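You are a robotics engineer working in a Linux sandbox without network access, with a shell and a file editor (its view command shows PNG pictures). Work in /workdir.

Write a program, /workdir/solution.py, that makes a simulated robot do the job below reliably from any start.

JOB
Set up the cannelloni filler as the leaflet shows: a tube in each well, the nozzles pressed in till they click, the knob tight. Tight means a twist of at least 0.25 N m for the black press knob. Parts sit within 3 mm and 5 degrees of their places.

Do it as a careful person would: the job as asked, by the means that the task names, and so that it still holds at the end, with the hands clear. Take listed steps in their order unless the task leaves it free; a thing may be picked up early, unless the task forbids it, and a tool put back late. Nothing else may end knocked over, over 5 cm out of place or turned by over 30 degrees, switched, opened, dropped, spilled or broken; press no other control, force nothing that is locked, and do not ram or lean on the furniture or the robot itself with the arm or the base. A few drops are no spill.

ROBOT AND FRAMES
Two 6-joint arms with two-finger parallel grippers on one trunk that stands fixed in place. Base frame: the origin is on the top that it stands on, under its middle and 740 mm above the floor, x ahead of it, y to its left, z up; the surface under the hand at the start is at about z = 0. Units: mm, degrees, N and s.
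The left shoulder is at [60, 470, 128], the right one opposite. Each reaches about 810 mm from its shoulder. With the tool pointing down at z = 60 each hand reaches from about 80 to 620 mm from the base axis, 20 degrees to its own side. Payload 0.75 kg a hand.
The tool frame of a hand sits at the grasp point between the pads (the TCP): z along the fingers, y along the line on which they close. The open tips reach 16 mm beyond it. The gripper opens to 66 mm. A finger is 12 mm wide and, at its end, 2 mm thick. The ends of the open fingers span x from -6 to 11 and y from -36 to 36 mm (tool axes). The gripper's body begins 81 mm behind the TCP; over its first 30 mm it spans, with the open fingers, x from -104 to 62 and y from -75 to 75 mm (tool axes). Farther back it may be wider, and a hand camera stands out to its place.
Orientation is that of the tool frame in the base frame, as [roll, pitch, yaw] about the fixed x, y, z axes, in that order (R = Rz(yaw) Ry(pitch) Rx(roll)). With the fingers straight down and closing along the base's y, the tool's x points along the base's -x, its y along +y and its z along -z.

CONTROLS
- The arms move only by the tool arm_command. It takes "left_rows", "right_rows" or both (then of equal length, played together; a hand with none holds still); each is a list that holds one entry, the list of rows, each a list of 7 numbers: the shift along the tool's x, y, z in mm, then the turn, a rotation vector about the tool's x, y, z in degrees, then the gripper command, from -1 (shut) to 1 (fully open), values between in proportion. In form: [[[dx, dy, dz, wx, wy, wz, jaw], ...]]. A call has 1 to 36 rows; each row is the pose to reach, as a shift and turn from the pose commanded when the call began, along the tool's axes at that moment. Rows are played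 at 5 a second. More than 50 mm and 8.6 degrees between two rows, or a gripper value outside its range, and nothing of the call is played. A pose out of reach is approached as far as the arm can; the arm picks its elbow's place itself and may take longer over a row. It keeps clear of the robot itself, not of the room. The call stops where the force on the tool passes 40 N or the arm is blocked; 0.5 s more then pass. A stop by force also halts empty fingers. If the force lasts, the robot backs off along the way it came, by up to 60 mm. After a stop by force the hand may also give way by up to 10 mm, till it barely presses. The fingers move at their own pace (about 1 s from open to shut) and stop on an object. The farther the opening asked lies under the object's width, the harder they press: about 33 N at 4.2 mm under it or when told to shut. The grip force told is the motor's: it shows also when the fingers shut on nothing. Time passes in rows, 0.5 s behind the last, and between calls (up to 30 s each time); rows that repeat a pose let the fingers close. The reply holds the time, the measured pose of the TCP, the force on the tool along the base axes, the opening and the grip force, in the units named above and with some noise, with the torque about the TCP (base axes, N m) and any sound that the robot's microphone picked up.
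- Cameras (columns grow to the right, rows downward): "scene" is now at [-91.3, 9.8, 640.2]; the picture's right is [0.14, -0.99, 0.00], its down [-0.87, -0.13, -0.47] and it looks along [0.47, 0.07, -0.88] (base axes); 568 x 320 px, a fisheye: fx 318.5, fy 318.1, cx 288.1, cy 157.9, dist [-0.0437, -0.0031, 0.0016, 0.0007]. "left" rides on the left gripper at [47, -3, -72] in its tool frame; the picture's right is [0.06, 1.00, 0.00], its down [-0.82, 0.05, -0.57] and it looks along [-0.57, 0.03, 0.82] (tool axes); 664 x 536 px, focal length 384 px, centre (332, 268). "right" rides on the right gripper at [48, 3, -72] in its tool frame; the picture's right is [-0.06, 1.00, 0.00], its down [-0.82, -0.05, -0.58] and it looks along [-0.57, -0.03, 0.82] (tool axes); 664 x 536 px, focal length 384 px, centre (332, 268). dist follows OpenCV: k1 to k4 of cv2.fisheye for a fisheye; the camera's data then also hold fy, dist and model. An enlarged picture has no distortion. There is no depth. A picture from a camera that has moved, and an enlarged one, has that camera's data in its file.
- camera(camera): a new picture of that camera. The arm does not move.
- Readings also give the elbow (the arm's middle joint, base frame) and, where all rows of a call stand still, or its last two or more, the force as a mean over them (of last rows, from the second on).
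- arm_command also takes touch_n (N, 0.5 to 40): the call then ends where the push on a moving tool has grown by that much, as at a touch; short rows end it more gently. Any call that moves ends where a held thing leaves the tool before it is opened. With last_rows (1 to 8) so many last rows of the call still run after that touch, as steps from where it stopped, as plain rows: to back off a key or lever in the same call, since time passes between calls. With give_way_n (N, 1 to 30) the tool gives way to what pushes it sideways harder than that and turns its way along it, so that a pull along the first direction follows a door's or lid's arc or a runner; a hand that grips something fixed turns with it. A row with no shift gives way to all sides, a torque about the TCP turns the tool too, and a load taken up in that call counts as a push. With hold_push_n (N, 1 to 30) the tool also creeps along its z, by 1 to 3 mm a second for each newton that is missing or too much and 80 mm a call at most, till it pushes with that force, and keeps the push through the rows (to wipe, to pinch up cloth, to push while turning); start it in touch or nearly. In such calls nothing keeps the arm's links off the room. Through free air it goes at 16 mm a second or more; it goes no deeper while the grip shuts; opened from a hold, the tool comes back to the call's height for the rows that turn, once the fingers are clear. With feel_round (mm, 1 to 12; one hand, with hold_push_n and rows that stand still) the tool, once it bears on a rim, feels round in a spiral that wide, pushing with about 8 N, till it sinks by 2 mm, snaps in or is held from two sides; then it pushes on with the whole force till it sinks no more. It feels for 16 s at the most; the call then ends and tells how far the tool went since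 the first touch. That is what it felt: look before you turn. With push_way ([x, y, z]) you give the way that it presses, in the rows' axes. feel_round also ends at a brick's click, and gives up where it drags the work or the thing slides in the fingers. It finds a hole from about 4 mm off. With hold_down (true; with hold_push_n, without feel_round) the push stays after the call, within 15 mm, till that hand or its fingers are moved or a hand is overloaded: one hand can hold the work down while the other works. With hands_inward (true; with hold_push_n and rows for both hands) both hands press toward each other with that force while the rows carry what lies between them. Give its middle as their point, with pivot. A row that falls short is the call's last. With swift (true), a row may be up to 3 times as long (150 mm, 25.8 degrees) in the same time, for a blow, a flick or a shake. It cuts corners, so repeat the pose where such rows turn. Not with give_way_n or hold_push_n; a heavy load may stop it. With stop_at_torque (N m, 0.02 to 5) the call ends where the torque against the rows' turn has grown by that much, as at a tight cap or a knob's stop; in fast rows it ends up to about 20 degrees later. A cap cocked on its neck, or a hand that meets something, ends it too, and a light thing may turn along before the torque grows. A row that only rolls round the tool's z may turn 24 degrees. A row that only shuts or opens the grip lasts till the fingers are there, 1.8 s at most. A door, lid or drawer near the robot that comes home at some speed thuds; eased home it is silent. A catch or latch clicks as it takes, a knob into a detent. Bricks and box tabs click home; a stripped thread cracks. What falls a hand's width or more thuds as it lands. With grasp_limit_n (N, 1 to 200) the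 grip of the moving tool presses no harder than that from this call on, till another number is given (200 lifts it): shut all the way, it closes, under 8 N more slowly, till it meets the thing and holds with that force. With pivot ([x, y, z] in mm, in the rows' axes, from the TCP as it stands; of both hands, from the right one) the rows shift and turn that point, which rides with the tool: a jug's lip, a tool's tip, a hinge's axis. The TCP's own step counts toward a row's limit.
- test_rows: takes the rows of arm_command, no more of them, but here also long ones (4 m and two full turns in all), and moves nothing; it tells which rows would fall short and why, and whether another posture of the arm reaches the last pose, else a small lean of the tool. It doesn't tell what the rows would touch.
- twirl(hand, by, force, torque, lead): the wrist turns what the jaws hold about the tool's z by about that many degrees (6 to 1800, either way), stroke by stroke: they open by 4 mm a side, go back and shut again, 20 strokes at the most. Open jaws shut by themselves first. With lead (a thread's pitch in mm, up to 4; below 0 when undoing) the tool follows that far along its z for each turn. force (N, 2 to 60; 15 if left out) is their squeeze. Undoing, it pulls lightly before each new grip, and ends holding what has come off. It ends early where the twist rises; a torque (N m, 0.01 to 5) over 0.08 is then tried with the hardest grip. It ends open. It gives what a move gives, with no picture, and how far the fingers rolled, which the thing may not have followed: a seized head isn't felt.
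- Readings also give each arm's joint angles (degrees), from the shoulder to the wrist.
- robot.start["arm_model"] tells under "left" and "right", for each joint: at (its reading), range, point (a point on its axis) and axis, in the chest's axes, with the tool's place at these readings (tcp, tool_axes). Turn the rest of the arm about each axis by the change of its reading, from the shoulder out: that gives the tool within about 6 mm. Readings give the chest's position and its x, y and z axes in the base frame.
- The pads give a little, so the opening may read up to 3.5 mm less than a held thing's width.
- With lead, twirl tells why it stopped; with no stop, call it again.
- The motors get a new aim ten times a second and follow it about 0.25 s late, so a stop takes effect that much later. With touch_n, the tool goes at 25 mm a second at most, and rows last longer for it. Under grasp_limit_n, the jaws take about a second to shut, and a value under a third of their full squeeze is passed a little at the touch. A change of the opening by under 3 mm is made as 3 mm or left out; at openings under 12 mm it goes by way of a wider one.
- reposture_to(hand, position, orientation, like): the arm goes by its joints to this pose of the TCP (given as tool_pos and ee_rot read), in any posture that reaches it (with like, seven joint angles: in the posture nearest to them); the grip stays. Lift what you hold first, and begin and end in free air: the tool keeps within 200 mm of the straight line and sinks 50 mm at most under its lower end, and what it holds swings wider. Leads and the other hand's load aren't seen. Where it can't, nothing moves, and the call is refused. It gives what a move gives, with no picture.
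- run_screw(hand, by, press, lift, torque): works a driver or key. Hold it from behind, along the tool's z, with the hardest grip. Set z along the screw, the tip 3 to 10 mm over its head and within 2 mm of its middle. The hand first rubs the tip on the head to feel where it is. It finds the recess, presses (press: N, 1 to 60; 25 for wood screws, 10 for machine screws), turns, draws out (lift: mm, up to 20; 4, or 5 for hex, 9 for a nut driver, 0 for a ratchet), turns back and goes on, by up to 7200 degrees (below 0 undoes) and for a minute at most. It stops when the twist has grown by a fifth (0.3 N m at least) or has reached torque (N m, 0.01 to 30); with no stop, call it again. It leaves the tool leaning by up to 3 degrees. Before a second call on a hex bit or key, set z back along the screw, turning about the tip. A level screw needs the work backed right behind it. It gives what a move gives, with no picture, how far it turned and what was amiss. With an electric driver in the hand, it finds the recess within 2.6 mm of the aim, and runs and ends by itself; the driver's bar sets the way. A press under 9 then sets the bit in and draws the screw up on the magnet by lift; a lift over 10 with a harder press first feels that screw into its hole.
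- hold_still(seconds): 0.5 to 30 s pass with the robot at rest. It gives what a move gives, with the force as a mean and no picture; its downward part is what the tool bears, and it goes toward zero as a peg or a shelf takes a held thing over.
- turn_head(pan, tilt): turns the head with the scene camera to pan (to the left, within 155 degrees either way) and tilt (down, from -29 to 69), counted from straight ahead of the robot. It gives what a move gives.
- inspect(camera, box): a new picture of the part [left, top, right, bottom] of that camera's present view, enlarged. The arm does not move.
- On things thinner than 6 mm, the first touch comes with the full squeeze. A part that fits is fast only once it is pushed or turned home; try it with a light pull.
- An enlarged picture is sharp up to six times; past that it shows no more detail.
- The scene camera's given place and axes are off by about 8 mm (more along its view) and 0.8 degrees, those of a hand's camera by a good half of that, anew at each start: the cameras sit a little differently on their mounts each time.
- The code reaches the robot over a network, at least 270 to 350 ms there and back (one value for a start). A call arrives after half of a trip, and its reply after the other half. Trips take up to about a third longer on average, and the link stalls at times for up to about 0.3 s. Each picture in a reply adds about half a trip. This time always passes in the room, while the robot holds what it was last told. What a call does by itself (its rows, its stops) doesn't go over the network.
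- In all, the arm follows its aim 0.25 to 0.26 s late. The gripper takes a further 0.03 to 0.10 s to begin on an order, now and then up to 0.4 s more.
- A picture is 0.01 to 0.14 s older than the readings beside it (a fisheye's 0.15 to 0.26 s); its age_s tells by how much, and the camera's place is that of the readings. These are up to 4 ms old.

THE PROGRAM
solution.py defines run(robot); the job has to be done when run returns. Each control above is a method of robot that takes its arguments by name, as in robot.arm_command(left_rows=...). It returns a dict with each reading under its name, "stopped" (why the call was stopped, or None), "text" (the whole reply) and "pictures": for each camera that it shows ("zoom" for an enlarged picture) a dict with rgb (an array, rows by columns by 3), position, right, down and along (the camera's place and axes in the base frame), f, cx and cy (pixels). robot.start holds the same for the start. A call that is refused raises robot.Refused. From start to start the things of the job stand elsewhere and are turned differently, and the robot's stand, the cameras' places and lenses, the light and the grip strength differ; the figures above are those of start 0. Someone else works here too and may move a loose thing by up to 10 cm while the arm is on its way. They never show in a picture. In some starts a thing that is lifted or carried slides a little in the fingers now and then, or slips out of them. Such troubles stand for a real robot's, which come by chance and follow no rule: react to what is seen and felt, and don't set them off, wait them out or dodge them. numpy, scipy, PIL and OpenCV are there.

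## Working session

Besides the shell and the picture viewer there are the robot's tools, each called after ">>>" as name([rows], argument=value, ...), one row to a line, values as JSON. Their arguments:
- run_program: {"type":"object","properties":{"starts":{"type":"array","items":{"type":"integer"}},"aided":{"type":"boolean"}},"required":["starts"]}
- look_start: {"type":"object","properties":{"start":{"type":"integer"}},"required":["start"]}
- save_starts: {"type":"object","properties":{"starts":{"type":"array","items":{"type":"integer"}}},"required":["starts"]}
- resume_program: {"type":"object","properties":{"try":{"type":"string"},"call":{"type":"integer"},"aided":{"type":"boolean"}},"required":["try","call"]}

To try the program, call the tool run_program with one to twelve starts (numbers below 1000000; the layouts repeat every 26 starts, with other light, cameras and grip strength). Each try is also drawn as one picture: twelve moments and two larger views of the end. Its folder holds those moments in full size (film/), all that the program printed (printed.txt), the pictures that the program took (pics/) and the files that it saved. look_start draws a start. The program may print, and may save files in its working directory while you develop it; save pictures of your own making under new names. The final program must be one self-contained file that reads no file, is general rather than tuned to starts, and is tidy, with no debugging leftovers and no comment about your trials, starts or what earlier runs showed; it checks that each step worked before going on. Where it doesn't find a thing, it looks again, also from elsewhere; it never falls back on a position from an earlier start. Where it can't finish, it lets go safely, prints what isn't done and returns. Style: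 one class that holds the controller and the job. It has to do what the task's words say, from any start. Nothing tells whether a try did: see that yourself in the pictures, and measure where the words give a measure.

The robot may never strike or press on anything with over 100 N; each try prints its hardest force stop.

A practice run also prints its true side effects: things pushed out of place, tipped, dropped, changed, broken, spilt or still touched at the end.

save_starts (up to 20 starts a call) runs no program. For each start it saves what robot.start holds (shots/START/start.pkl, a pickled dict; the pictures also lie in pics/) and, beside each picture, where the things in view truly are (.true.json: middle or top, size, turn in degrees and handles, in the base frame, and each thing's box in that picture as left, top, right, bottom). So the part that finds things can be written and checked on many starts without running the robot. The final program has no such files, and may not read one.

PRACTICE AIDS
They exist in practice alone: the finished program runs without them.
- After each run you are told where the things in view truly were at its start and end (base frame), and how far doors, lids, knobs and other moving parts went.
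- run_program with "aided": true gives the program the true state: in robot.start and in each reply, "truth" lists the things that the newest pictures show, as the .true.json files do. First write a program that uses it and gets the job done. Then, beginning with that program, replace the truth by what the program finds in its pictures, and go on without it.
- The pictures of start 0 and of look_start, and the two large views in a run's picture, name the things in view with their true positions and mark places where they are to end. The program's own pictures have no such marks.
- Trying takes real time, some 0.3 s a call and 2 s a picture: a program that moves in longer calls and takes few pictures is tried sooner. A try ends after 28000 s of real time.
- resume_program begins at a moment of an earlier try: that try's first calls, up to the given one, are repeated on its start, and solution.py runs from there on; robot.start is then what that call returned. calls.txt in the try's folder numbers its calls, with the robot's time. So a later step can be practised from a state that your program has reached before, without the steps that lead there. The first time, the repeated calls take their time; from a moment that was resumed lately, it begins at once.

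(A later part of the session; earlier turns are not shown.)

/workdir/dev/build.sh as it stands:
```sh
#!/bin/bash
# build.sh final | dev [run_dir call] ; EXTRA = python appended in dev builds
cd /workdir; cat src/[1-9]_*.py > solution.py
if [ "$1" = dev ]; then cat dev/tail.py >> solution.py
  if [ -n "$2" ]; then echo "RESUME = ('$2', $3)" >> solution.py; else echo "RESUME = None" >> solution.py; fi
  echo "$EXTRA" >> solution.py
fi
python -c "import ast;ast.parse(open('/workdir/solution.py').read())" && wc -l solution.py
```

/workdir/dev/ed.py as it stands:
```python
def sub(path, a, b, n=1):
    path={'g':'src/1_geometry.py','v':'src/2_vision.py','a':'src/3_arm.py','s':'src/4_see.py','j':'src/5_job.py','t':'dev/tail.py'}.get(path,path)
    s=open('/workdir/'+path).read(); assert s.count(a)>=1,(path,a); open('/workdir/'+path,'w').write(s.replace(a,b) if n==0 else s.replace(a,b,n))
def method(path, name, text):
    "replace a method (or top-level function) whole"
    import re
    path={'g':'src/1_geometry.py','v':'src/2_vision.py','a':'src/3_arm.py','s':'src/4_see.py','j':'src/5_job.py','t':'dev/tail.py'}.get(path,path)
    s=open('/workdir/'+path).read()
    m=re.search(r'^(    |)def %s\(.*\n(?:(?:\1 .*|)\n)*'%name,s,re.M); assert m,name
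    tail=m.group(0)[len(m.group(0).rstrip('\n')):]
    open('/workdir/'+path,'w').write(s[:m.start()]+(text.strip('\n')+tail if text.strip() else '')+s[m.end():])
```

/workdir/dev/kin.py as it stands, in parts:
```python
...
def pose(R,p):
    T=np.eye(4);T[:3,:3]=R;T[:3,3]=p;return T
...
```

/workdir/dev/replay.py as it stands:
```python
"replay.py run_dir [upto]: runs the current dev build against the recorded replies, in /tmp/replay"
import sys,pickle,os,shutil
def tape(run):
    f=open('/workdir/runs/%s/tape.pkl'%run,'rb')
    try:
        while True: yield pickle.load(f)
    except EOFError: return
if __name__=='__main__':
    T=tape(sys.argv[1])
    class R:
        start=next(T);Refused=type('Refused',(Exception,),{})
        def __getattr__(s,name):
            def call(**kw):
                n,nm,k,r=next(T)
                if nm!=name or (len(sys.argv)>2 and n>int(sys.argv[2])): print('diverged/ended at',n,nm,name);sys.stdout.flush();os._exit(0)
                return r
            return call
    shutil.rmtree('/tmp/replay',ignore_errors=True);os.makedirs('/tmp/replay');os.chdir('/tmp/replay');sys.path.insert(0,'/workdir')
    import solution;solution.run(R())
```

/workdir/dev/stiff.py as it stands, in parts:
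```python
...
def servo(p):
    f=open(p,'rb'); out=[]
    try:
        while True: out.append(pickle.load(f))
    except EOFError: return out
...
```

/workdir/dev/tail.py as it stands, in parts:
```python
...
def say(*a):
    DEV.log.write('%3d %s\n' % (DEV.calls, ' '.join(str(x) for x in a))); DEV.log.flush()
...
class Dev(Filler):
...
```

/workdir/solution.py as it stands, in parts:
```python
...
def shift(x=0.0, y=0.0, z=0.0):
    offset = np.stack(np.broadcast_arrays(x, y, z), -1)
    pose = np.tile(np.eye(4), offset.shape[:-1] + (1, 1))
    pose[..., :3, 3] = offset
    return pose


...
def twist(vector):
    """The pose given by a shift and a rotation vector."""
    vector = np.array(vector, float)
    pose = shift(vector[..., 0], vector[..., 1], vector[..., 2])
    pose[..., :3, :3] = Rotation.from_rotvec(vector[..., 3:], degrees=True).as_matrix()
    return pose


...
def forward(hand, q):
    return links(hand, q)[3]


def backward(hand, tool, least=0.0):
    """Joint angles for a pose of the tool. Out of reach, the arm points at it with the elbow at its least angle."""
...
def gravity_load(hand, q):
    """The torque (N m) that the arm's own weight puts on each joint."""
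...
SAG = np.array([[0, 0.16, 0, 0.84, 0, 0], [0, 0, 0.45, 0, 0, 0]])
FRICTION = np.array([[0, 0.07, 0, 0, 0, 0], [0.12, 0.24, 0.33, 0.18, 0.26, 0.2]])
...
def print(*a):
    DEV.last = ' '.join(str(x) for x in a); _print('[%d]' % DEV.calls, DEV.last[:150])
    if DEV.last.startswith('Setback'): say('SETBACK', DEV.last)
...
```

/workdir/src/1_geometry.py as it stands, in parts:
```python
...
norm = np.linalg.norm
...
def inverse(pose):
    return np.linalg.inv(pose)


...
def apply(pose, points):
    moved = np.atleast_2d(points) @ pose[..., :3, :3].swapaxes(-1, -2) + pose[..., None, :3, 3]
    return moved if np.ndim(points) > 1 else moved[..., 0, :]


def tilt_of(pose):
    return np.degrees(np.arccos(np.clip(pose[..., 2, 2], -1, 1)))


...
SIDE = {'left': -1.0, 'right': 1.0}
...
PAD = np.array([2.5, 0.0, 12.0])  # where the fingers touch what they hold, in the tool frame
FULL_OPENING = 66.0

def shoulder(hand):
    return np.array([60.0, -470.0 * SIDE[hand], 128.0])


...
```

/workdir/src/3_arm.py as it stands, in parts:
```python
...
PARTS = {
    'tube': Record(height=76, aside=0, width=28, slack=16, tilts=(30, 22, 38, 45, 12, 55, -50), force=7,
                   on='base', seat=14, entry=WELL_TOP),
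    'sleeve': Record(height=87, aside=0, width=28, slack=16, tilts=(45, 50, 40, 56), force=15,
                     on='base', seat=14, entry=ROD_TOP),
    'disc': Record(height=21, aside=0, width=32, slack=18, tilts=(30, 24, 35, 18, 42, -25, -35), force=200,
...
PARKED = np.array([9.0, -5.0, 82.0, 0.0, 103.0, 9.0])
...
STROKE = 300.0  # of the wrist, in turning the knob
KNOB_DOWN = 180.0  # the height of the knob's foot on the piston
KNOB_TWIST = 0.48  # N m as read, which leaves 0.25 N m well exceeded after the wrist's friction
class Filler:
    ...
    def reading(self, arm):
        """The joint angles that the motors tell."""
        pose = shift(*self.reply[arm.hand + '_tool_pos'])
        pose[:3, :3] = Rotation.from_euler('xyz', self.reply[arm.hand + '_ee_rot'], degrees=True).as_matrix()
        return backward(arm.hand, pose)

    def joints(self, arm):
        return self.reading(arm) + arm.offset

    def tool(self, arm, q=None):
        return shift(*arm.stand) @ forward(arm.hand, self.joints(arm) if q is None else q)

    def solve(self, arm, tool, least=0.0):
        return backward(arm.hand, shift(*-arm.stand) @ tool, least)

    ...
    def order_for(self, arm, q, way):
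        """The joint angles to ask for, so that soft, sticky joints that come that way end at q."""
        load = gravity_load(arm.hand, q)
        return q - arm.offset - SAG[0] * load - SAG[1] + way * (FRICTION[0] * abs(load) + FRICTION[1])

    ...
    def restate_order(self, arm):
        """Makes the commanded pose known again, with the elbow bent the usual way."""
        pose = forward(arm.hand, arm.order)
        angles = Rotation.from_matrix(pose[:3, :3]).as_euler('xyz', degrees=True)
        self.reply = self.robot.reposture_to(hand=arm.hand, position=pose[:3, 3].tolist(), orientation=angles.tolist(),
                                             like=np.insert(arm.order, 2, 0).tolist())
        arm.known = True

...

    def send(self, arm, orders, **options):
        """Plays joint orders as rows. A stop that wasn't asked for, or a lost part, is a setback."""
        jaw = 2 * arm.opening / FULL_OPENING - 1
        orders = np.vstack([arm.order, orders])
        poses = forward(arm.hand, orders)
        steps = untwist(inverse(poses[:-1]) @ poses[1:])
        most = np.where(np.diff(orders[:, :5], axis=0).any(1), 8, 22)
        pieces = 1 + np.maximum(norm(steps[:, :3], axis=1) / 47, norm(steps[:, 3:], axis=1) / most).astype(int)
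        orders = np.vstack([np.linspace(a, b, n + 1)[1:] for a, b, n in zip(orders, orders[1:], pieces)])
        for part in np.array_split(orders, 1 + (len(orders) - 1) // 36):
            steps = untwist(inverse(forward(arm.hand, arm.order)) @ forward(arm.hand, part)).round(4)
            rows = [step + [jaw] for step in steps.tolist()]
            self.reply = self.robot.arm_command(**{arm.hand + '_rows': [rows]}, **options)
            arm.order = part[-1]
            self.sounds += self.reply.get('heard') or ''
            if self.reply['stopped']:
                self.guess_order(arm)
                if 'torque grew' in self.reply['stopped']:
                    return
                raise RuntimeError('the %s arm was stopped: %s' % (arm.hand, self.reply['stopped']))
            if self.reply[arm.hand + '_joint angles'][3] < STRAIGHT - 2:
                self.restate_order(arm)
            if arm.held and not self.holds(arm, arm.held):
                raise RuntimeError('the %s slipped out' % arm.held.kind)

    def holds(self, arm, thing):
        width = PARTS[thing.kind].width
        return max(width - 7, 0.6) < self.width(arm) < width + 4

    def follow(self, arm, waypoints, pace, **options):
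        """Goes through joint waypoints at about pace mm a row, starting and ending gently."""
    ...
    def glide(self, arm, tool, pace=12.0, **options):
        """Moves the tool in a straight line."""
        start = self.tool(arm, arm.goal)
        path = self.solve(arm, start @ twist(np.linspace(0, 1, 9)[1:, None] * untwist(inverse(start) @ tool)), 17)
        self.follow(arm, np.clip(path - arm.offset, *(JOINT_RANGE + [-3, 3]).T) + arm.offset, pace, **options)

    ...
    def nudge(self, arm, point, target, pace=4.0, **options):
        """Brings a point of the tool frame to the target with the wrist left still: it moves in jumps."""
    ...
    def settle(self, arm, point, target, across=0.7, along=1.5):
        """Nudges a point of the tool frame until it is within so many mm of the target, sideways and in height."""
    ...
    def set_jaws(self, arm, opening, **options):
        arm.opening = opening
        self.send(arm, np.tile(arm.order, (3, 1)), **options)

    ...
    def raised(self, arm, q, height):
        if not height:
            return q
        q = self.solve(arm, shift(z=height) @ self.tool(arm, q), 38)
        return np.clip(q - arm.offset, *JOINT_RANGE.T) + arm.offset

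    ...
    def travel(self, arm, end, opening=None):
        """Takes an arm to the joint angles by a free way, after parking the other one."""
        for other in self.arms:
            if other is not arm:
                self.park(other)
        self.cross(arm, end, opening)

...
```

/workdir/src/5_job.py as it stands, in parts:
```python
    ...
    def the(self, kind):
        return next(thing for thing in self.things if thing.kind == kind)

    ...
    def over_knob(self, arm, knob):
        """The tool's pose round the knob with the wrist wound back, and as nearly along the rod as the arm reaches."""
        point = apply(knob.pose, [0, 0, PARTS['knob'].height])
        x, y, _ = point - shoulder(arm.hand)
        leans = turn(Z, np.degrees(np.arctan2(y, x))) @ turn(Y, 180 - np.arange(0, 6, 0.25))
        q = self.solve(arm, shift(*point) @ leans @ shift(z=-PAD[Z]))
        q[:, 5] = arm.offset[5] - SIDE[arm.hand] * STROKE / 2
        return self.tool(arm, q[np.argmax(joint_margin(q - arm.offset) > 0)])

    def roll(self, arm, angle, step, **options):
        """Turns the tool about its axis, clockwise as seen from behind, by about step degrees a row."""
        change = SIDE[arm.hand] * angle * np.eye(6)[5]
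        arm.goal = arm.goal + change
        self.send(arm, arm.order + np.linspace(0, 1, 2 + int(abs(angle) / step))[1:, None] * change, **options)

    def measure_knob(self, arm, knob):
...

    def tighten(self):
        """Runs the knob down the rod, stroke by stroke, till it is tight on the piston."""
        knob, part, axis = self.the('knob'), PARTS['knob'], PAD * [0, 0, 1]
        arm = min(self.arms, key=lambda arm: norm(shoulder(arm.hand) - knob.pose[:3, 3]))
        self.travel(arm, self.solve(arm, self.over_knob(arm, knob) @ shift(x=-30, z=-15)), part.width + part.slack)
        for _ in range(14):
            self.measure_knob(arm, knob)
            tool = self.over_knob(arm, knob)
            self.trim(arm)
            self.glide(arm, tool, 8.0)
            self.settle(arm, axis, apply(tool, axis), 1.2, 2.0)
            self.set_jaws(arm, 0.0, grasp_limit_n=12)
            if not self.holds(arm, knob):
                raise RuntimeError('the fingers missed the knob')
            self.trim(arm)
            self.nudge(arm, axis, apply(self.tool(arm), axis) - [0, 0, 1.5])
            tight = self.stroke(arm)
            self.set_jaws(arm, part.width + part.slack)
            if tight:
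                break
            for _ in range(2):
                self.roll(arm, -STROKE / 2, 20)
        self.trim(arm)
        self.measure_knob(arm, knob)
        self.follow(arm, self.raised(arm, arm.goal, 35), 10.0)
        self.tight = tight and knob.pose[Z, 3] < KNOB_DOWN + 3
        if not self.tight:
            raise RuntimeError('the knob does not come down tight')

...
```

```bash
cd /workdir && cat > /tmp/extra.py <<'E'
def _w(self):
    for arm in self.arms:
        self.follow(arm, [arm.goal - [0, 18, 0, 0, 0, 0], PARKED], 42.0); self.restate_order(arm)
    arm = self.arms[0]
    def rep(tag): say('>>', tag, 't %.1f' % self.reply['time'], np.array2string(self.reading(arm) - arm.order, precision=2), 'z %.1f' % self.tool(arm)[2, 3])
    for q in ([20, 39, 30, 0, 110, 150], [20, 39, 30, 0, 110, 0], [20, 20, 70, 0, 90, 0]):
        self.follow(arm, [np.array(q, float)], 30.0); rep('AT %s' % q)
        for dz in (8, -3, 3, -8, -3, 3, 3):
            arm.bias = np.zeros(6)
            self.nudge(arm, PAD, apply(self.tool(arm, arm.goal), PAD) + [0, 0, dz]); rep('move %d' % dz)
            self.send(arm, [arm.order]); rep('   wait')
            if dz in (8, -8):
                self.reply = self.robot.hold_still(seconds=3); rep('   wait3')
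            if dz in (8, -8, 3):
                self.set_jaws(arm, 40 if arm.opening > 50 else 60); rep('   jaws')
Dev.work = _w
E
EXTRA="$(cat /tmp/extra.py)" bash dev/build.sh dev
```

```text
1662 solution.py
```

>>> run_program(starts=[0], aided=true)

```text
start 0: the program ran to its end; ended at 136 s after 71 calls; force stops 0; side effects: none; picture: runs/021_start0/film.png
truly, at the start (base frame, mm): cannelloni tube middle [188.0, 134.0, 45.0], turned 156.0 degrees; cannelloni tube middle [390.0, 163.0, 45.0], turned -98.0 degrees; cannelloni tube middle [125.0, 296.0, 45.0], turned -52.0 degrees; cannelloni tube middle [295.0, 418.0, 45.0], turned -144.0 degrees; cannelloni tube middle [296.0, 527.0, 45.0], turned 85.0 degrees; cannelloni tube middle [188.0, 242.0, 45.0], turned 108.0 degrees; black spacer sleeve middle [163.0, -34.0, 48.0], turned 61.0 degrees; white nozzle disc middle [412.0, 295.0, 15.0], turned -95.0 degrees; clear barrel middle [286.0, -401.0, 28.0], turned 29.0 degrees; blue piston middle [435.0, -215.0, 20.0], turned -89.0 degrees; red nozzle middle [108.0, -78.0, 10.0], turned 87.0 degrees; red nozzle middle [486.0, -81.0, 10.0], turned -120.0 degrees; red nozzle middle [483.0, -431.0, 10.0], turned 107.0 degrees; red nozzle middle [554.0, -361.0, 10.0], turned -42.0 degrees; red nozzle middle [303.0, -271.0, 10.0], turned -156.0 degrees; red nozzle middle [181.0, -185.0, 10.0], turned -56.0 degrees
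truly, at the end (base frame, mm): cannelloni tube middle [188.0, 134.0, 45.0], turned 156.0 degrees; cannelloni tube middle [390.0, 163.0, 45.0], turned -98.0 degrees; cannelloni tube middle [125.0, 296.0, 45.0], turned -52.0 degrees; cannelloni tube middle [295.0, 418.0, 45.0], turned -144.0 degrees; cannelloni tube middle [296.0, 527.0, 45.0], turned 85.0 degrees; cannelloni tube middle [188.0, 242.0, 45.0], turned 108.0 degrees; black spacer sleeve middle [163.0, -34.0, 48.0], turned 61.0 degrees; white nozzle disc middle [412.0, 295.0, 15.0], turned -95.0 degrees; clear barrel middle [286.0, -401.0, 28.0], turned 29.0 degrees; blue piston middle [435.0, -215.0, 20.0], turned -89.0 degrees; red nozzle middle [108.0, -78.0, 10.0], turned 87.0 degrees; red nozzle middle [486.0, -81.0, 10.0], turned -120.0 degrees; red nozzle middle [483.0, -431.0, 10.0], turned 107.0 degrees; red nozzle middle [554.0, -361.0, 10.0], turned -42.0 degrees; red nozzle middle [303.0, -271.0, 10.0], turned -156.0 degrees; red nozzle middle [181.0, -185.0, 10.0], turned -56.0 degrees
[71] placed 0 cpu 1 wall 84
```

```bash
cd /workdir && grep '>>' runs/021_start0/log.txt | sed -E 's/  +/ /g' | cut -c1-100
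```

```text
 5 >> AT [20, 39, 30, 0, 110, 150] t 15.4 [-0.16 0.57 0.46 0.13 -0.15 -0.23] z 232.1
 6 >> move 8 t 17.1 [-0.02 2.54 -1.16 0.02 0.95 -0.2 ] z 244.1
 7 >> wait t 18.1 [-0.02 2.54 -1.16 0.02 0.95 -0.2 ] z 244.1
 8 >> wait3 t 22.0 [-0.02 2.54 -1.16 0.02 0.95 -0.2 ] z 244.1
 9 >> jaws t 23.9 [-0.03 2.43 -0.47 0.06 0.52 -0.21] z 241.8
 10 >> move -3 t 25.4 [-0.05 1.15 -0.81 0.03 0.74 -0.25] z 234.7
 11 >> wait t 26.5 [-0.06 1.25 -1.04 0.03 0.87 -0.26] z 234.9
 12 >> move 3 t 27.9 [-0.09 2.49 -0.68 0.01 0.74 -0.29] z 242.2
 13 >> wait t 29.0 [-0.08 2.49 -0.65 0.01 0.72 -0.28] z 242.1
 14 >> jaws t 31.0 [-0.07 2.42 -0.95 -0.03 0.95 -0.27] z 244.2
 15 >> move -8 t 32.8 [-0.01 0.66 0.25 -0.02 0.14 -0.23] z 229.0
 16 >> wait t 33.9 [-0.01 0.68 0.17 -0.02 0.21 -0.23] z 229.3
 17 >> wait3 t 37.8 [-0.01 0.68 0.17 -0.02 0.21 -0.23] z 229.3
 18 >> jaws t 39.6 [-0.04 0.66 0.51 -0.02 -0.11 -0.26] z 227.8
 19 >> move -3 t 41.1 [-0.09 0.6 0.26 0.15 0.11 -0.25] z 226.6
 20 >> wait t 42.2 [-0.09 0.62 0.2 0.15 0.15 -0.25] z 226.7
 21 >> move 3 t 43.7 [-0.07 2.32 0.46 0.14 0.24 -0.23] z 230.4
 22 >> wait t 44.7 [-0.07 2.32 0.46 0.14 0.24 -0.23] z 230.4
 23 >> jaws t 46.4 [-0.04 1.77 0.84 0.13 -0.17 -0.21] z 233.5
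 24 >> move 3 t 47.9 [-0.05 2.13 0.32 0. 0.21 -0.26] z 235.7
 25 >> wait t 48.9 [-0.03 1.89 0.72 -0.02 -0.31 -0.25] z 235.9
 26 >> jaws t 50.8 [-0.04 1.89 0.6 0.02 -0.05 -0.24] z 236.5
 28 >> AT [20, 39, 30, 0, 110, 0] t 62.8 [-0.04 1.13 1.35 0.03 -0.56 0.36] z 219.4
 29 >> move 8 t 64.7 [-0.04 1.9 0.55 0.04 -0.08 0.06] z 241.7
 30 >> wait t 65.8 [-0.04 1.95 0.45 0.04 -0.04 0.05] z 241.7
 31 >> wait3 t 69.6 [-0.04 1.95 0.45 0.04 -0.04 0.05] z 241.7
 32 >> jaws t 71.3 [-0.07 1.95 -0. 0.04 0.42 0.03] z 243.9
 33 >> move -3 t 72.7 [-0.06 0.41 0.46 0.04 -0.15 0.04] z 235.2
 34 >> wait t 73.8 [-0.06 0.41 0.46 0.04 -0.15 0.04] z 235.2
 35 >> move 3 t 75.3 [-0.04 1.99 0.35 0.04 0.13 0.05] z 241.8
 36 >> wait t 76.4 [-0.04 2.02 0.28 0.04 0.17 0.05] z 241.9
 37 >> jaws t 78.4 [-0.03 1.89 -0.35 0.04 0.43 0.07] z 246.2
 38 >> move -8 t 80.2 [-0.03 0.42 0.67 0.03 -0.18 0.06] z 229.1
 39 >> wait t 81.3 [-0.03 0.42 0.67 0.03 -0.18 0.06] z 229.1
 40 >> wait3 t 85.2 [-0.03 0.42 0.67 0.03 -0.18 0.06] z 229.1
 41 >> jaws t 86.8 [-0.02 0.74 0.28 0.03 0. 0.08] z 228.2
 42 >> move -3 t 88.3 [-0.03 0.74 -0.19 0.14 0.25 0. ] z 227.5
 43 >> wait t 89.4 [-0.03 0.74 -0.19 0.14 0.25 0. ] z 227.5
 44 >> move 3 t 90.8 [-0.02 2.17 0.43 0.04 0.14 0.07] z 231.9
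 45 >> wait t 91.9 [-0.02 2.23 0.25 0.04 0.26 0.07] z 232.2
 46 >> jaws t 93.7 [-0.01 1.41 0.03 0.04 0.3 0.08] z 240.7
 47 >> move 3 t 95.2 [-0.03 1.67 -0.22 0.04 0.32 0.07] z 242.6
 48 >> wait t 96.3 [-0.03 1.69 -0.29 0.04 0.36 0.07] z 242.7
 49 >> jaws t 98.1 [-0.04 1.53 -0.14 0.05 0.26 -0.04] z 243.4
 50 >> AT [20, 20, 70, 0, 90, 0] t 100.6 [ 0. 1.62 0.57 0.12 -0.18 0.02] z 188.4
 51 >> move 8 t 102.4 [0. 1.73 0.9 0.02 0.11 0.02] z 197.2
 52 >> wait t 103.6 [0. 1.73 0.9 0.02 0.11 0.02] z 197.2
 53 >> wait3 t 107.4 [0. 1.73 0.88 0.02 0.13 0.02] z 197.3
 54 >> jaws t 109.1 [ 0.03 1.56 0.85 0.02 -0.07 0.04] z 198.8
 55 >> move -3 t 110.5 [ 0.02 0.13 0.18 0.02 -0.11 0.04] z 196.3
 56 >> wait t 111.7 [ 0.02 0.11 0.21 0.02 -0.12 0.04] z 196.3
 57 >> move 3 t 113.3 [-0. 1.77 0.34 -0.07 0.12 0.02] z 199.8
 58 >> wait t 114.4 [-0. 1.77 0.34 -0.07 0.12 0.02] z 199.8
 59 >> jaws t 116.0 [-0. 1.77 0.34 -0.07 0.12 0.02] z 199.8
 60 >> move -8 t 118.0 [-0.01 0.27 0.27 0.02 0.19 0.01] z 189.7
 61 >> wait t 119.1 [-0.02 0.24 0.31 0.02 0.17 -0. ] z 189.7
 62 >> wait3 t 122.9 [-0.01 0.25 0.3 0.02 0.18 0.01] z 189.7
 63 >> jaws t 124.6 [0.02 0.34 0.18 0.02 0.31 0.04] z 189.6
 64 >> move -3 t 126.0 [0. 0.27 0.24 0.02 0.01 0.02] z 186.8
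 65 >> wait t 127.1 [-0.01 0.28 0.26 0.02 -0.02 0.01] z 186.6
 66 >> move 3 t 128.5 [0.01 2.05 0.47 0.02 0.05 0.02] z 188.9
 67 >> wait t 129.6 [0.01 2.05 0.47 0.02 0.05 0.02] z 188.9
 68 >> jaws t 131.4 [0.1 1.93 0.45 0.12 0.09 0.12] z 190.0
 69 >> move 3 t 132.9 [0.08 1.91 0.28 0.12 0.07 0.1 ] z 194.0
 70 >> wait t 134.0 [0.09 1.78 0.31 0.12 0.07 0.01] z 194.9
 71 >> jaws t 135.7 [0.09 1.78 0.31 0.12 0.07 0.01] z 194.9
```

```bash
cd /workdir && cat > /tmp/r.py <<'E'
import sys,pickle,glob; sys.path[:0]=['dev','.']
from solution import *
np.set_printoptions(precision=2,suppress=True,linewidth=200)
pairs={(j,k):[] for j in range(6) for k in (0,1)}; allr={(j,s):[] for j in range(3) for s in (-1,1)}
for p in sorted(glob.glob('runs/01[2-9]*/servo.pkl')+glob.glob('runs/020*/servo.pkl')):
    S=[]; f=open(p,'rb')
    try:
        while True: S.append(pickle.load(f))
    except EOFError: pass
    def res(d):
        load=gravity_load(d['hand'],d['read']); return d['read']-d['order']-SAG[0]*load-SAG[1]+d['way']*(FRICTION[0]*abs(load)+FRICTION[1]),load
    ok=lambda d:'/'.join(d['who']) in('travel/cross','pick/glide','settle/nudge','put/glide','tighten/glide') and d['way'].any()
    for a,b in zip(S,S[1:]):
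        if ok(a) and ok(b) and a['hand']==b['hand'] and b['who'][-1]!='cross':
            (ra,l),(rb,_)=res(a),res(b)
            for j in range(6):
                if abs(b['order'][j]-b['before'][j])>0.1 and abs(a['order'][j]-a['before'][j])>0.1 and abs(ra[j])<2 and abs(rb[j])<2:
                    pairs[j,int(a['way'][j]!=b['way'][j])].append((ra[j],rb[j]))
                    if j<3: allr[j,int(b['way'][j])].append((abs(l[1]),rb[j]))
for (j,k),v in pairs.items():
    v=np.array(v); print('J%d'%(j+1),['same','rev '][k],len(v),'rms %.2f'%np.sqrt((v[:,1]**2).mean()),'slope %.2f'%(v[:,0]@v[:,1]/(v[:,0]@v[:,0])),'rms full trim %.2f'%np.sqrt(((v[:,1]-v[:,0])**2).mean()),'half %.2f'%np.sqrt(((v[:,1]-.5*v[:,0])**2).mean()))
for (j,s),v in allr.items():
    v=np.array(v); print('J%d'%(j+1),s,[ '%d-%d: %.2f+-%.2f (%d)'%(a,b,v[m,1].mean(),v[m,1].std(),m.sum()) for a,b in((0,4),(4,6),(6,7),(7,12)) for m in [(v[:,0]>a)&(v[:,0]<=b)] if m.any()])
E
python /tmp/r.py | cut -c1-200
```

```text
[0] J1 same 148 rms 0.13 slope 0.58 rms full trim 0.12 half 0.11
[0] J1 rev  194 rms 0.12 slope 0.36 rms full trim 0.14 half 0.11
[0] J2 same 264 rms 0.27 slope 0.66 rms full trim 0.21 half 0.20
[0] J2 rev  138 rms 0.29 slope 0.66 rms full trim 0.25 half 0.23
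[0] J3 same 274 rms 0.35 slope 0.44 rms full trim 0.38 half 0.31
[0] J3 rev  173 rms 0.60 slope 0.29 rms full trim 0.72 half 0.58
[0] J4 same 148 rms 0.23 slope 0.36 rms full trim 0.26 half 0.22
[0] J4 rev  78 rms 0.23 slope 0.34 rms full trim 0.26 half 0.22
[0] J5 same 214 rms 0.30 slope 0.55 rms full trim 0.28 half 0.25
[0] J5 rev  31 rms 0.39 slope 0.61 rms full trim 0.35 half 0.32
[0] J6 same 153 rms 0.31 slope 0.42 rms full trim 0.34 half 0.28
[0] J6 rev  78 rms 0.21 slope 0.09 rms full trim 0.34 half 0.24
[0] J1 -1 ['0-4: -0.19+-0.08 (3)', '4-6: 0.03+-0.11 (34)', '6-7: -0.00+-0.13 (42)', '7-12: 0.05+-0.09 (48)']
[0] J1 1 ['0-4: 0.01+-0.18 (19)', '4-6: -0.06+-0.10 (76)', '6-7: -0.05+-0.11 (46)', '7-12: -0.06+-0.11 (74)']
[0] J2 -1 ['0-4: 0.03+-0.07 (3)', '4-6: 0.14+-0.14 (29)', '6-7: 0.13+-0.21 (35)', '7-12: 0.16+-0.39 (78)']
[0] J2 1 ['0-4: -0.03+-0.12 (21)', '4-6: -0.02+-0.14 (77)', '6-7: -0.03+-0.18 (67)', '7-12: -0.12+-0.31 (92)']
[0] J3 -1 ['0-4: -0.04+-0.05 (4)', '4-6: 0.01+-0.24 (22)', '6-7: 0.09+-0.24 (23)', '7-12: 0.07+-0.63 (89)']
[0] J3 1 ['0-4: -0.18+-0.12 (19)', '4-6: -0.12+-0.21 (92)', '6-7: -0.09+-0.26 (76)', '7-12: 0.10+-0.61 (122)']
```

```bash
cd /workdir && cat > /tmp/r.py <<'E'
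import sys,pickle,glob; sys.path[:0]=['dev','.']
from solution import *
from replay import tape
np.set_printoptions(precision=2,suppress=True,linewidth=200)
def read(r,h):
    p=shift(*r[h+'_tool_pos']); p[:3,:3]=Rotation.from_euler('xyz',r[h+'_ee_rot'],degrees=True).as_matrix(); return p
for p in sorted(glob.glob('runs/01[2-9]*/tape.pkl')+glob.glob('runs/020*/tape.pkl')):
    run=p.split('/')[1]; T=tape(run); next(T); st={}
    for n,nm,k,r in T:
        if nm=='arm_command':
            h='left' if 'left_rows' in k else 'right'
            if r['stopped']: st[h]=[n,read(r,h),np.eye(4),r['stopped'][-90:-45],None]
            elif h in st: st[h][2]=st[h][2]@twist(k[h+'_rows'][0][-1][:6]); st[h][4]=read(r,h)
        if nm=='reposture_to' and k['hand'] in st:
            h=k['hand']; n0,p0,rel,why,p1=st.pop(h)
            if p1 is None: continue
            q0=backward(h,p0); q1=backward(h,p1); sag=lambda q:SAG[0]*gravity_load(h,q)+SAG[1]
            print(run,n0,why)
            for f in (0,.5,1): print('   share of sag',f,q1-sag(q1)-backward(h,forward(h,q0-f*sag(q0))@rel))
E
python /tmp/r.py | cut -c1-200
```

```text
[0] 015_start3 142 at 40 N (the readings are from after the stop
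[0]    share of sag 0 [ 0.4  -0.53 -1.23 -0.13 -0.17  0.29]
[0]    share of sag 0.5 [ 0.34 -0.13 -0.99 -0.21 -0.11  0.27]
[0]    share of sag 1 [ 0.28  0.28 -0.76 -0.3  -0.04  0.25]
[0] 018_start10 293 w 4 (right hand): the held thing left the too
[0]    share of sag 0 [-0.52 -0.11 -0.35  0.95 -0.03 -0.45]
[0]    share of sag 0.5 [ 0.    0.34 -0.4   0.38  0.11 -0.06]
[0]    share of sag 1 [ 0.53  0.79 -0.44 -0.2   0.24  0.32]
[0] 020_start0 431 eft hand): the torque grew by the amount aske
[0]    share of sag 0 [-0.86 -2.78  2.59  1.01 -0.14  1.13]
[0]    share of sag 0.5 [-0.19 -2.27  2.46  0.32  0.05  1.64]
[0]    share of sag 1 [ 0.5  -1.78  2.33 -0.39  0.24  2.15]
```

```bash
cd /workdir && python - <<'E'
import sys; sys.path.insert(0,'dev')
from ed import *
sub('a',"""    def send(self, arm, orders, **options):""",'''    def relax(self, arm):
        """Sets the order in the middle of the joints' friction, so that jolts leave the arm where it is."""
        arm.goal, arm.way, arm.bias = self.joints(arm), np.zeros(6), np.zeros(6)
        self.send(arm, np.linspace(arm.order, self.order_for(arm, arm.goal, arm.way), 3)[1:])

    def send(self, arm, orders, **options):''')
method('j','stroke','''
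    def torque(self, arm):
        return self.reply[arm.hand + '_wrist_torque'][Z]

    def wound(self, arm):
        """How far the wrist is turned clockwise from its middle."""
        return SIDE[arm.hand] * self.reading(arm)[5]

    def snug(self, arm):
        """Turns the knob on in small steps while it resists, and tells whether it came tight."""
        self.set_jaws(arm, 0.0, grasp_limit_n=200)
        for step in range(20):
            self.roll(arm, 3.5, 2)
            if self.torque(arm) > KNOB_TWIST:
                return True
            if step > 2 and self.torque(arm) < 0.14 or self.wound(arm) > 160:
                break
        return False

    def stroke(self, arm):
        """Grips the knob, turns it through the wrist's range and lets go. Tells whether it came tight."""
        self.set_jaws(arm, 0.0, grasp_limit_n=12)
        if not self.holds(arm, self.the('knob')):
            raise RuntimeError('the fingers missed the knob')
        self.nudge(arm, AXLE, apply(self.tool(arm, arm.goal), AXLE) - [0, 0, 1])
        tight = False
        for _ in range(8):
            if tight or self.wound(arm) > STROKE / 2 - 8:
                break
            self.roll(arm, min(STROKE / 2 - self.wound(arm), STROKE / 2), 7, stop_at_torque=0.14)
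            tight = bool(self.reply['stopped'] or self.torque(arm) > 0.18) and self.snug(arm)
        self.relax(arm)
        self.set_jaws(arm, PARTS['knob'].width + PARTS['knob'].slack)
        return tight
''')
method('j','tighten','''
    def tighten(self):
        """Runs the knob down the rod, stroke by stroke, till it is tight on the piston."""
        knob, part = self.the('knob'), PARTS['knob']
        arm = min(self.arms, key=lambda arm: norm(shoulder(arm.hand) - knob.pose[:3, 3]))
        self.travel(arm, self.solve(arm, self.over_knob(arm, knob) @ shift(x=-30, z=-15)), part.width + part.slack)
        for _ in range(14):
            self.measure_knob(arm, knob)
            tool = self.over_knob(arm, knob)
            error = apply(tool, AXLE) - apply(self.tool(arm), AXLE)
            if norm(error[:2]) > 1.8 or abs(error[Z]) > 3.5 or tilt_of(inverse(tool) @ self.tool(arm)) > 1.5:
                self.glide(arm, tool, 8.0)
                self.settle(arm, AXLE, apply(tool, AXLE), 1.5, 4.0)
            self.relax(arm)
            tight = self.stroke(arm)
            if tight:
                break
            for angle in [-STROKE / 4 - self.wound(arm) / 2] * 2:
                self.roll(arm, angle, 20)
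        self.measure_knob(arm, knob)
        self.follow(arm, self.raised(arm, arm.goal, 35), 10.0)
        self.tight = tight and knob.pose[Z, 3] < KNOB_DOWN + 3
        if not self.tight:
            raise RuntimeError('the knob does not come down tight')
''')
sub('g',"FULL_OPENING = 66.0","AXLE = PAD * [0, 0, 1]  # the same place, on the axis of the wrist's last joint\nFULL_OPENING = 66.0")
sub('j',"leans @ shift(z=-PAD[Z]))","leans @ shift(*-AXLE))")
E
EXTRA="" bash dev/build.sh dev
```

```text
1661 solution.py
```

>>> run_program(starts=[0,3,5,7], aided=true)

```text
start 0: the program ran to its end; ended at 1277 s after 570 calls; force stops 0; side effects: none; picture: runs/022_start0/film.png
truly, at the start (base frame, mm): cannelloni tube middle [188.0, 134.0, 45.0], turned 156.0 degrees; cannelloni tube middle [390.0, 163.0, 45.0], turned -98.0 degrees; cannelloni tube middle [125.0, 296.0, 45.0], turned -52.0 degrees; cannelloni tube middle [295.0, 418.0, 45.0], turned -144.0 degrees; cannelloni tube middle [296.0, 527.0, 45.0], turned 85.0 degrees; cannelloni tube middle [188.0, 242.0, 45.0], turned 108.0 degrees; black spacer sleeve middle [163.0, -34.0, 48.0], turned 61.0 degrees; white nozzle disc middle [412.0, 295.0, 15.0], turned -95.0 degrees; clear barrel middle [286.0, -401.0, 28.0], turned 29.0 degrees; blue piston middle [435.0, -215.0, 20.0], turned -89.0 degrees; red nozzle middle [108.0, -78.0, 10.0], turned 87.0 degrees; red nozzle middle [486.0, -81.0, 10.0], turned -120.0 degrees; red nozzle middle [483.0, -431.0, 10.0], turned 107.0 degrees; red nozzle middle [554.0, -361.0, 10.0], turned -42.0 degrees; red nozzle middle [303.0, -271.0, 10.0], turned -156.0 degrees; red nozzle middle [181.0, -185.0, 10.0], turned -56.0 degrees
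truly, at the end (base frame, mm): cannelloni tube middle [283.0, -16.0, 59.0], turned -155.0 degrees; cannelloni tube middle [325.0, -40.0, 59.0], turned 129.0 degrees; cannelloni tube middle [281.0, 34.0, 59.0], turned -70.0 degrees; white nozzle disc middle [325.0, 10.0, 125.0], turned -89.0 degrees; clear barrel middle [324.0, 9.0, 145.0], turned -35.0 degrees; blue piston middle [325.0, 10.0, 160.0], turned -23.0 degrees; red nozzle middle [282.0, 34.0, 111.0], turned 159.0 degrees; red nozzle middle [368.0, 36.0, 111.0], turned 54.0 degrees; red nozzle middle [283.0, -16.0, 111.0], turned -150.0 degrees; red nozzle middle [326.0, -40.0, 111.0], turned -78.0 degrees; red nozzle middle [369.0, -14.0, 111.0], turned -53.0 degrees; black press knob middle [325.0, 10.0, 189.0], turned -102.0 degrees; nozzle block middle [265.0, -190.0, 17.0], turned -90.0 degrees
[108] Setback: no free way for the left arm.
[414] Setback: the barrel is not in its place.
[570] The filler is set up.
[570] placed 17 cpu 68 wall 1592

start 3: the program ran to its end; ended at 1735 s after 911 calls; force stops 0; side effects: none; picture: runs/022_start3/film.png
truly, at the start (base frame, mm): cannelloni tube middle [297.0, 184.0, 45.0], turned -29.0 degrees; cannelloni tube middle [487.0, 285.0, 45.0], turned 92.0 degrees; cannelloni tube middle [153.0, 366.0, 45.0], turned -111.0 degrees; cannelloni tube middle [208.0, 269.0, 45.0], turned -135.0 degrees; cannelloni tube middle [375.0, 354.0, 45.0], turned 83.0 degrees; cannelloni tube middle [191.0, 49.0, 45.0], turned 81.0 degrees; black spacer sleeve middle [227.0, 189.0, 48.0], turned -63.0 degrees; white nozzle disc middle [425.0, 149.0, 15.0], turned -85.0 degrees; clear barrel middle [271.0, -490.0, 28.0], turned -70.0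 degrees; blue piston middle [409.0, -282.0, 20.0], turned -89.0 degrees; red nozzle middle [142.0, -204.0, 10.0], turned 167.0 degrees; red nozzle middle [515.0, -459.0, 10.0], turned 50.0 degrees; red nozzle middle [162.0, -286.0, 10.0], turned 167.0 degrees; red nozzle middle [477.0, 12.0, 10.0], turned 43.0 degrees; red nozzle middle [295.0, 67.0, 10.0], turned 83.0 degrees; red nozzle middle [543.0, -342.0, 10.0], turned -85.0 degrees
truly, at the end (base frame, mm): cannelloni tube middle [281.0, -115.0, 59.0], turned 12.0 degrees; cannelloni tube middle [326.0, -40.0, 59.0], turned 63.0 degrees; cannelloni tube middle [283.0, -65.0, 59.0], turned -73.0 degrees; white nozzle disc middle [325.0, -90.0, 125.0], turned -37.0 degrees; clear barrel middle [271.0, -490.0, 28.0], turned -70.0 degrees; blue piston middle [409.0, -282.0, 20.0], turned -89.0 degrees; red nozzle middle [319.0, -140.0, 112.0], turned -82.0 degrees; red nozzle middle [365.0, -120.0, 112.0], turned -79.0 degrees; red nozzle middle [279.0, -110.0, 111.0], turned -158.0 degrees; red nozzle middle [200.0, 93.0, 10.0], turned -96.0 degrees; red nozzle middle [331.0, -40.0, 111.0], turned 68.0 degrees; red nozzle middle [371.0, -70.0, 112.0], turned 78.0 degrees; black press knob middle [451.0, -458.0, 10.0], turned 0.0 degrees; nozzle block middle [265.0, -290.0, 17.0], turned -90.0 degrees; filler foot middle [325.0, -90.0, 99.0], turned -90.0 degrees
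[250] Setback: the nozzle is not where it was.
[437] Setback: the nozzle does not go in.
[504] Setback: the nozzle does not go in.
[561] Setback: the nozzle does not go in.
[617] Setback: the nozzle does not go in.
[676] Setback: the nozzle does not go in.
[729] Setback: the nozzle does not go in.
[785] Setback: the nozzle does not go in.
[847] Setback: the nozzle does not go in.
[903] Setback: the nozzle does not go in.
[911] Not done: 1 nozzle, 1 barrel, 1 piston, 1 knob, tightening.
[911] placed 13 cpu 88 wall 1739

start 5: the program ran to its end; ended at 1165 s after 552 calls; force stops 0; side effects: none; picture: runs/022_start5/film.png
truly, at the start (base frame, mm): cannelloni tube middle [308.0, 113.0, 45.0], turned 180.0 degrees; cannelloni tube middle [166.0, 31.0, 45.0], turned -140.0 degrees; cannelloni tube middle [177.0, -53.0, 45.0], turned -126.0 degrees; cannelloni tube middle [216.0, 121.0, 45.0], turned -170.0 degrees; cannelloni tube middle [402.0, 308.0, 45.0], turned 1.0 degrees; cannelloni tube middle [144.0, 161.0, 45.0], turned -41.0 degrees; black spacer sleeve middle [502.0, 308.0, 48.0], turned 63.0 degrees; white nozzle disc middle [421.0, 172.0, 15.0], turned -92.0 degrees; clear barrel middle [430.0, -573.0, 28.0], turned 74.0 degrees; blue piston middle [412.0, -295.0, 20.0], turned -66.0 degrees; red nozzle middle [79.0, -320.0, 10.0], turned 126.0 degrees; red nozzle middle [93.0, -260.0, 10.0], turned -129.0 degrees; red nozzle middle [172.0, -153.0, 10.0], turned -35.0 degrees; red nozzle middle [387.0, 38.0, 10.0], turned -13.0 degrees; red nozzle middle [145.0, -317.0, 10.0], turned 100.0 degrees; red nozzle middle [154.0, -229.0, 10.0], turned 148.0 degrees
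truly, at the end (base frame, mm): cannelloni tube middle [281.0, -116.0, 59.0], turned -89.0 degrees; cannelloni tube middle [369.0, -114.0, 59.0], turned -155.0 degrees; cannelloni tube middle [325.0, -141.0, 59.0], turned -156.0 degrees; cannelloni tube middle [281.0, -66.0, 59.0], turned 17.0 degrees; white nozzle disc middle [325.0, -90.0, 125.0], turned 153.0 degrees; clear barrel middle [325.0, -90.0, 145.0], turned -55.0 degrees; blue piston middle [325.0, -90.0, 160.0], turned -86.0 degrees; red nozzle middle [283.0, -118.0, 111.0], turned -122.0 degrees; red nozzle middle [369.0, -113.0, 111.0], turned -83.0 degrees; red nozzle middle [367.0, -63.0, 111.0], turned 72.0 degrees; red nozzle middle [280.0, -68.0, 111.0], turned 122.0 degrees; red nozzle middle [322.0, -40.0, 111.0], turned 137.0 degrees; red nozzle middle [328.0, -140.0, 111.0], turned -73.0 degrees; black press knob middle [325.0, -90.0, 189.0], turned -119.0 degrees; nozzle block middle [265.0, -290.0, 17.0], turned -90.0 degrees; filler foot middle [325.0, -90.0, 99.0], turned -90.0 degrees
[552] The filler is set up.
[552] placed 17 cpu 65 wall 1453

start 7: the program ran to its end; ended at 669 s after 296 calls; force stops 0; side effects: none; picture: runs/022_start7/film.png
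truly, at the start (base frame, mm): cannelloni tube middle [370.0, 54.0, 45.0], turned 155.0 degrees; cannelloni tube middle [200.0, 58.0, 45.0], turned -161.0 degrees; cannelloni tube middle [176.0, 325.0, 45.0], turned -84.0 degrees; cannelloni tube middle [214.0, 276.0, 45.0], turned 113.0 degrees; cannelloni tube middle [406.0, 280.0, 45.0], turned -42.0 degrees; cannelloni tube middle [197.0, 225.0, 45.0], turned -160.0 degrees; black spacer sleeve middle [438.0, 106.0, 48.0], turned 65.0 degrees; white nozzle disc middle [560.0, 250.0, 15.0], turned -78.0 degrees; clear barrel middle [341.0, -482.0, 28.0], turned -34.0 degrees; blue piston middle [444.0, -290.0, 20.0], turned -85.0 degrees; red nozzle middle [466.0, -49.0, 10.0], turned -43.0 degrees; red nozzle middle [69.0, -326.0, 10.0], turned 37.0 degrees; red nozzle middle [508.0, -467.0, 10.0], turned 93.0 degrees; red nozzle middle [479.0, -153.0, 10.0], turned 116.0 degrees; red nozzle middle [196.0, -127.0, 10.0], turned 8.0 degrees; red nozzle middle [264.0, 49.0, 10.0], turned 178.0 degrees
truly, at the end (base frame, mm): cannelloni tube middle [368.0, -115.0, 59.0], turned -89.0 degrees; cannelloni tube middle [325.0, -141.0, 59.0], turned -154.0 degrees; cannelloni tube middle [325.0, -41.0, 59.0], turned 80.0 degrees; cannelloni tube middle [284.0, -115.0, 59.0], turned -125.0 degrees; cannelloni tube middle [369.0, -64.0, 59.0], turned 179.0 degrees; cannelloni tube middle [281.0, -65.0, 59.0], turned -101.0 degrees; white nozzle disc middle [325.0, -90.0, 125.0], turned -150.0 degrees; clear barrel middle [341.0, -482.0, 28.0], turned -34.0 degrees; blue piston middle [444.0, -290.0, 20.0], turned -85.0 degrees; red nozzle middle [466.0, -49.0, 10.0], turned -43.0 degrees; red nozzle middle [69.0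, -326.0, 10.0], turned 37.0 degrees; red nozzle middle [326.0, -140.0, 111.0], turned -66.0 degrees; red nozzle middle [282.0, -115.0, 111.0], turned -139.0 degrees; red nozzle middle [369.0, -115.0, 112.0], turned -46.0 degrees; red nozzle middle [264.0, 50.0, 10.0], turned 142.0 degrees; black press knob middle [575.0, -416.0, 10.0], turned -138.0 degrees
[260] Setback: something is in the way of the fingers.
[270] Setback: something is in the way of the fingers.
[280] Setback: something is in the way of the fingers.
[288] Setback: the nozzle is not where it was.
[288] Setback: row 1 steps farther than a row can; nothing moved.
[288] Setback: row 1 steps farther than a row can; nothing moved.
[288] Setback: row 1 steps farther than a row can; nothing moved.
[288] Setback: row 1 steps farther than a row can; nothing moved.
[288] Setback: row 1 steps farther than a row can; nothing moved.
[288] Setback: row 1 steps farther than a row can; nothing moved.
[288] Setback: row 1 steps farther than a row can; nothing moved.
[288] Setback: row 1 steps farther than a row can; nothing moved.
[288] Not done: 3 nozzle, 1 barrel, 1 piston, 1 knob, tightening.
[288] placed 11 cpu 51 wall 592
```

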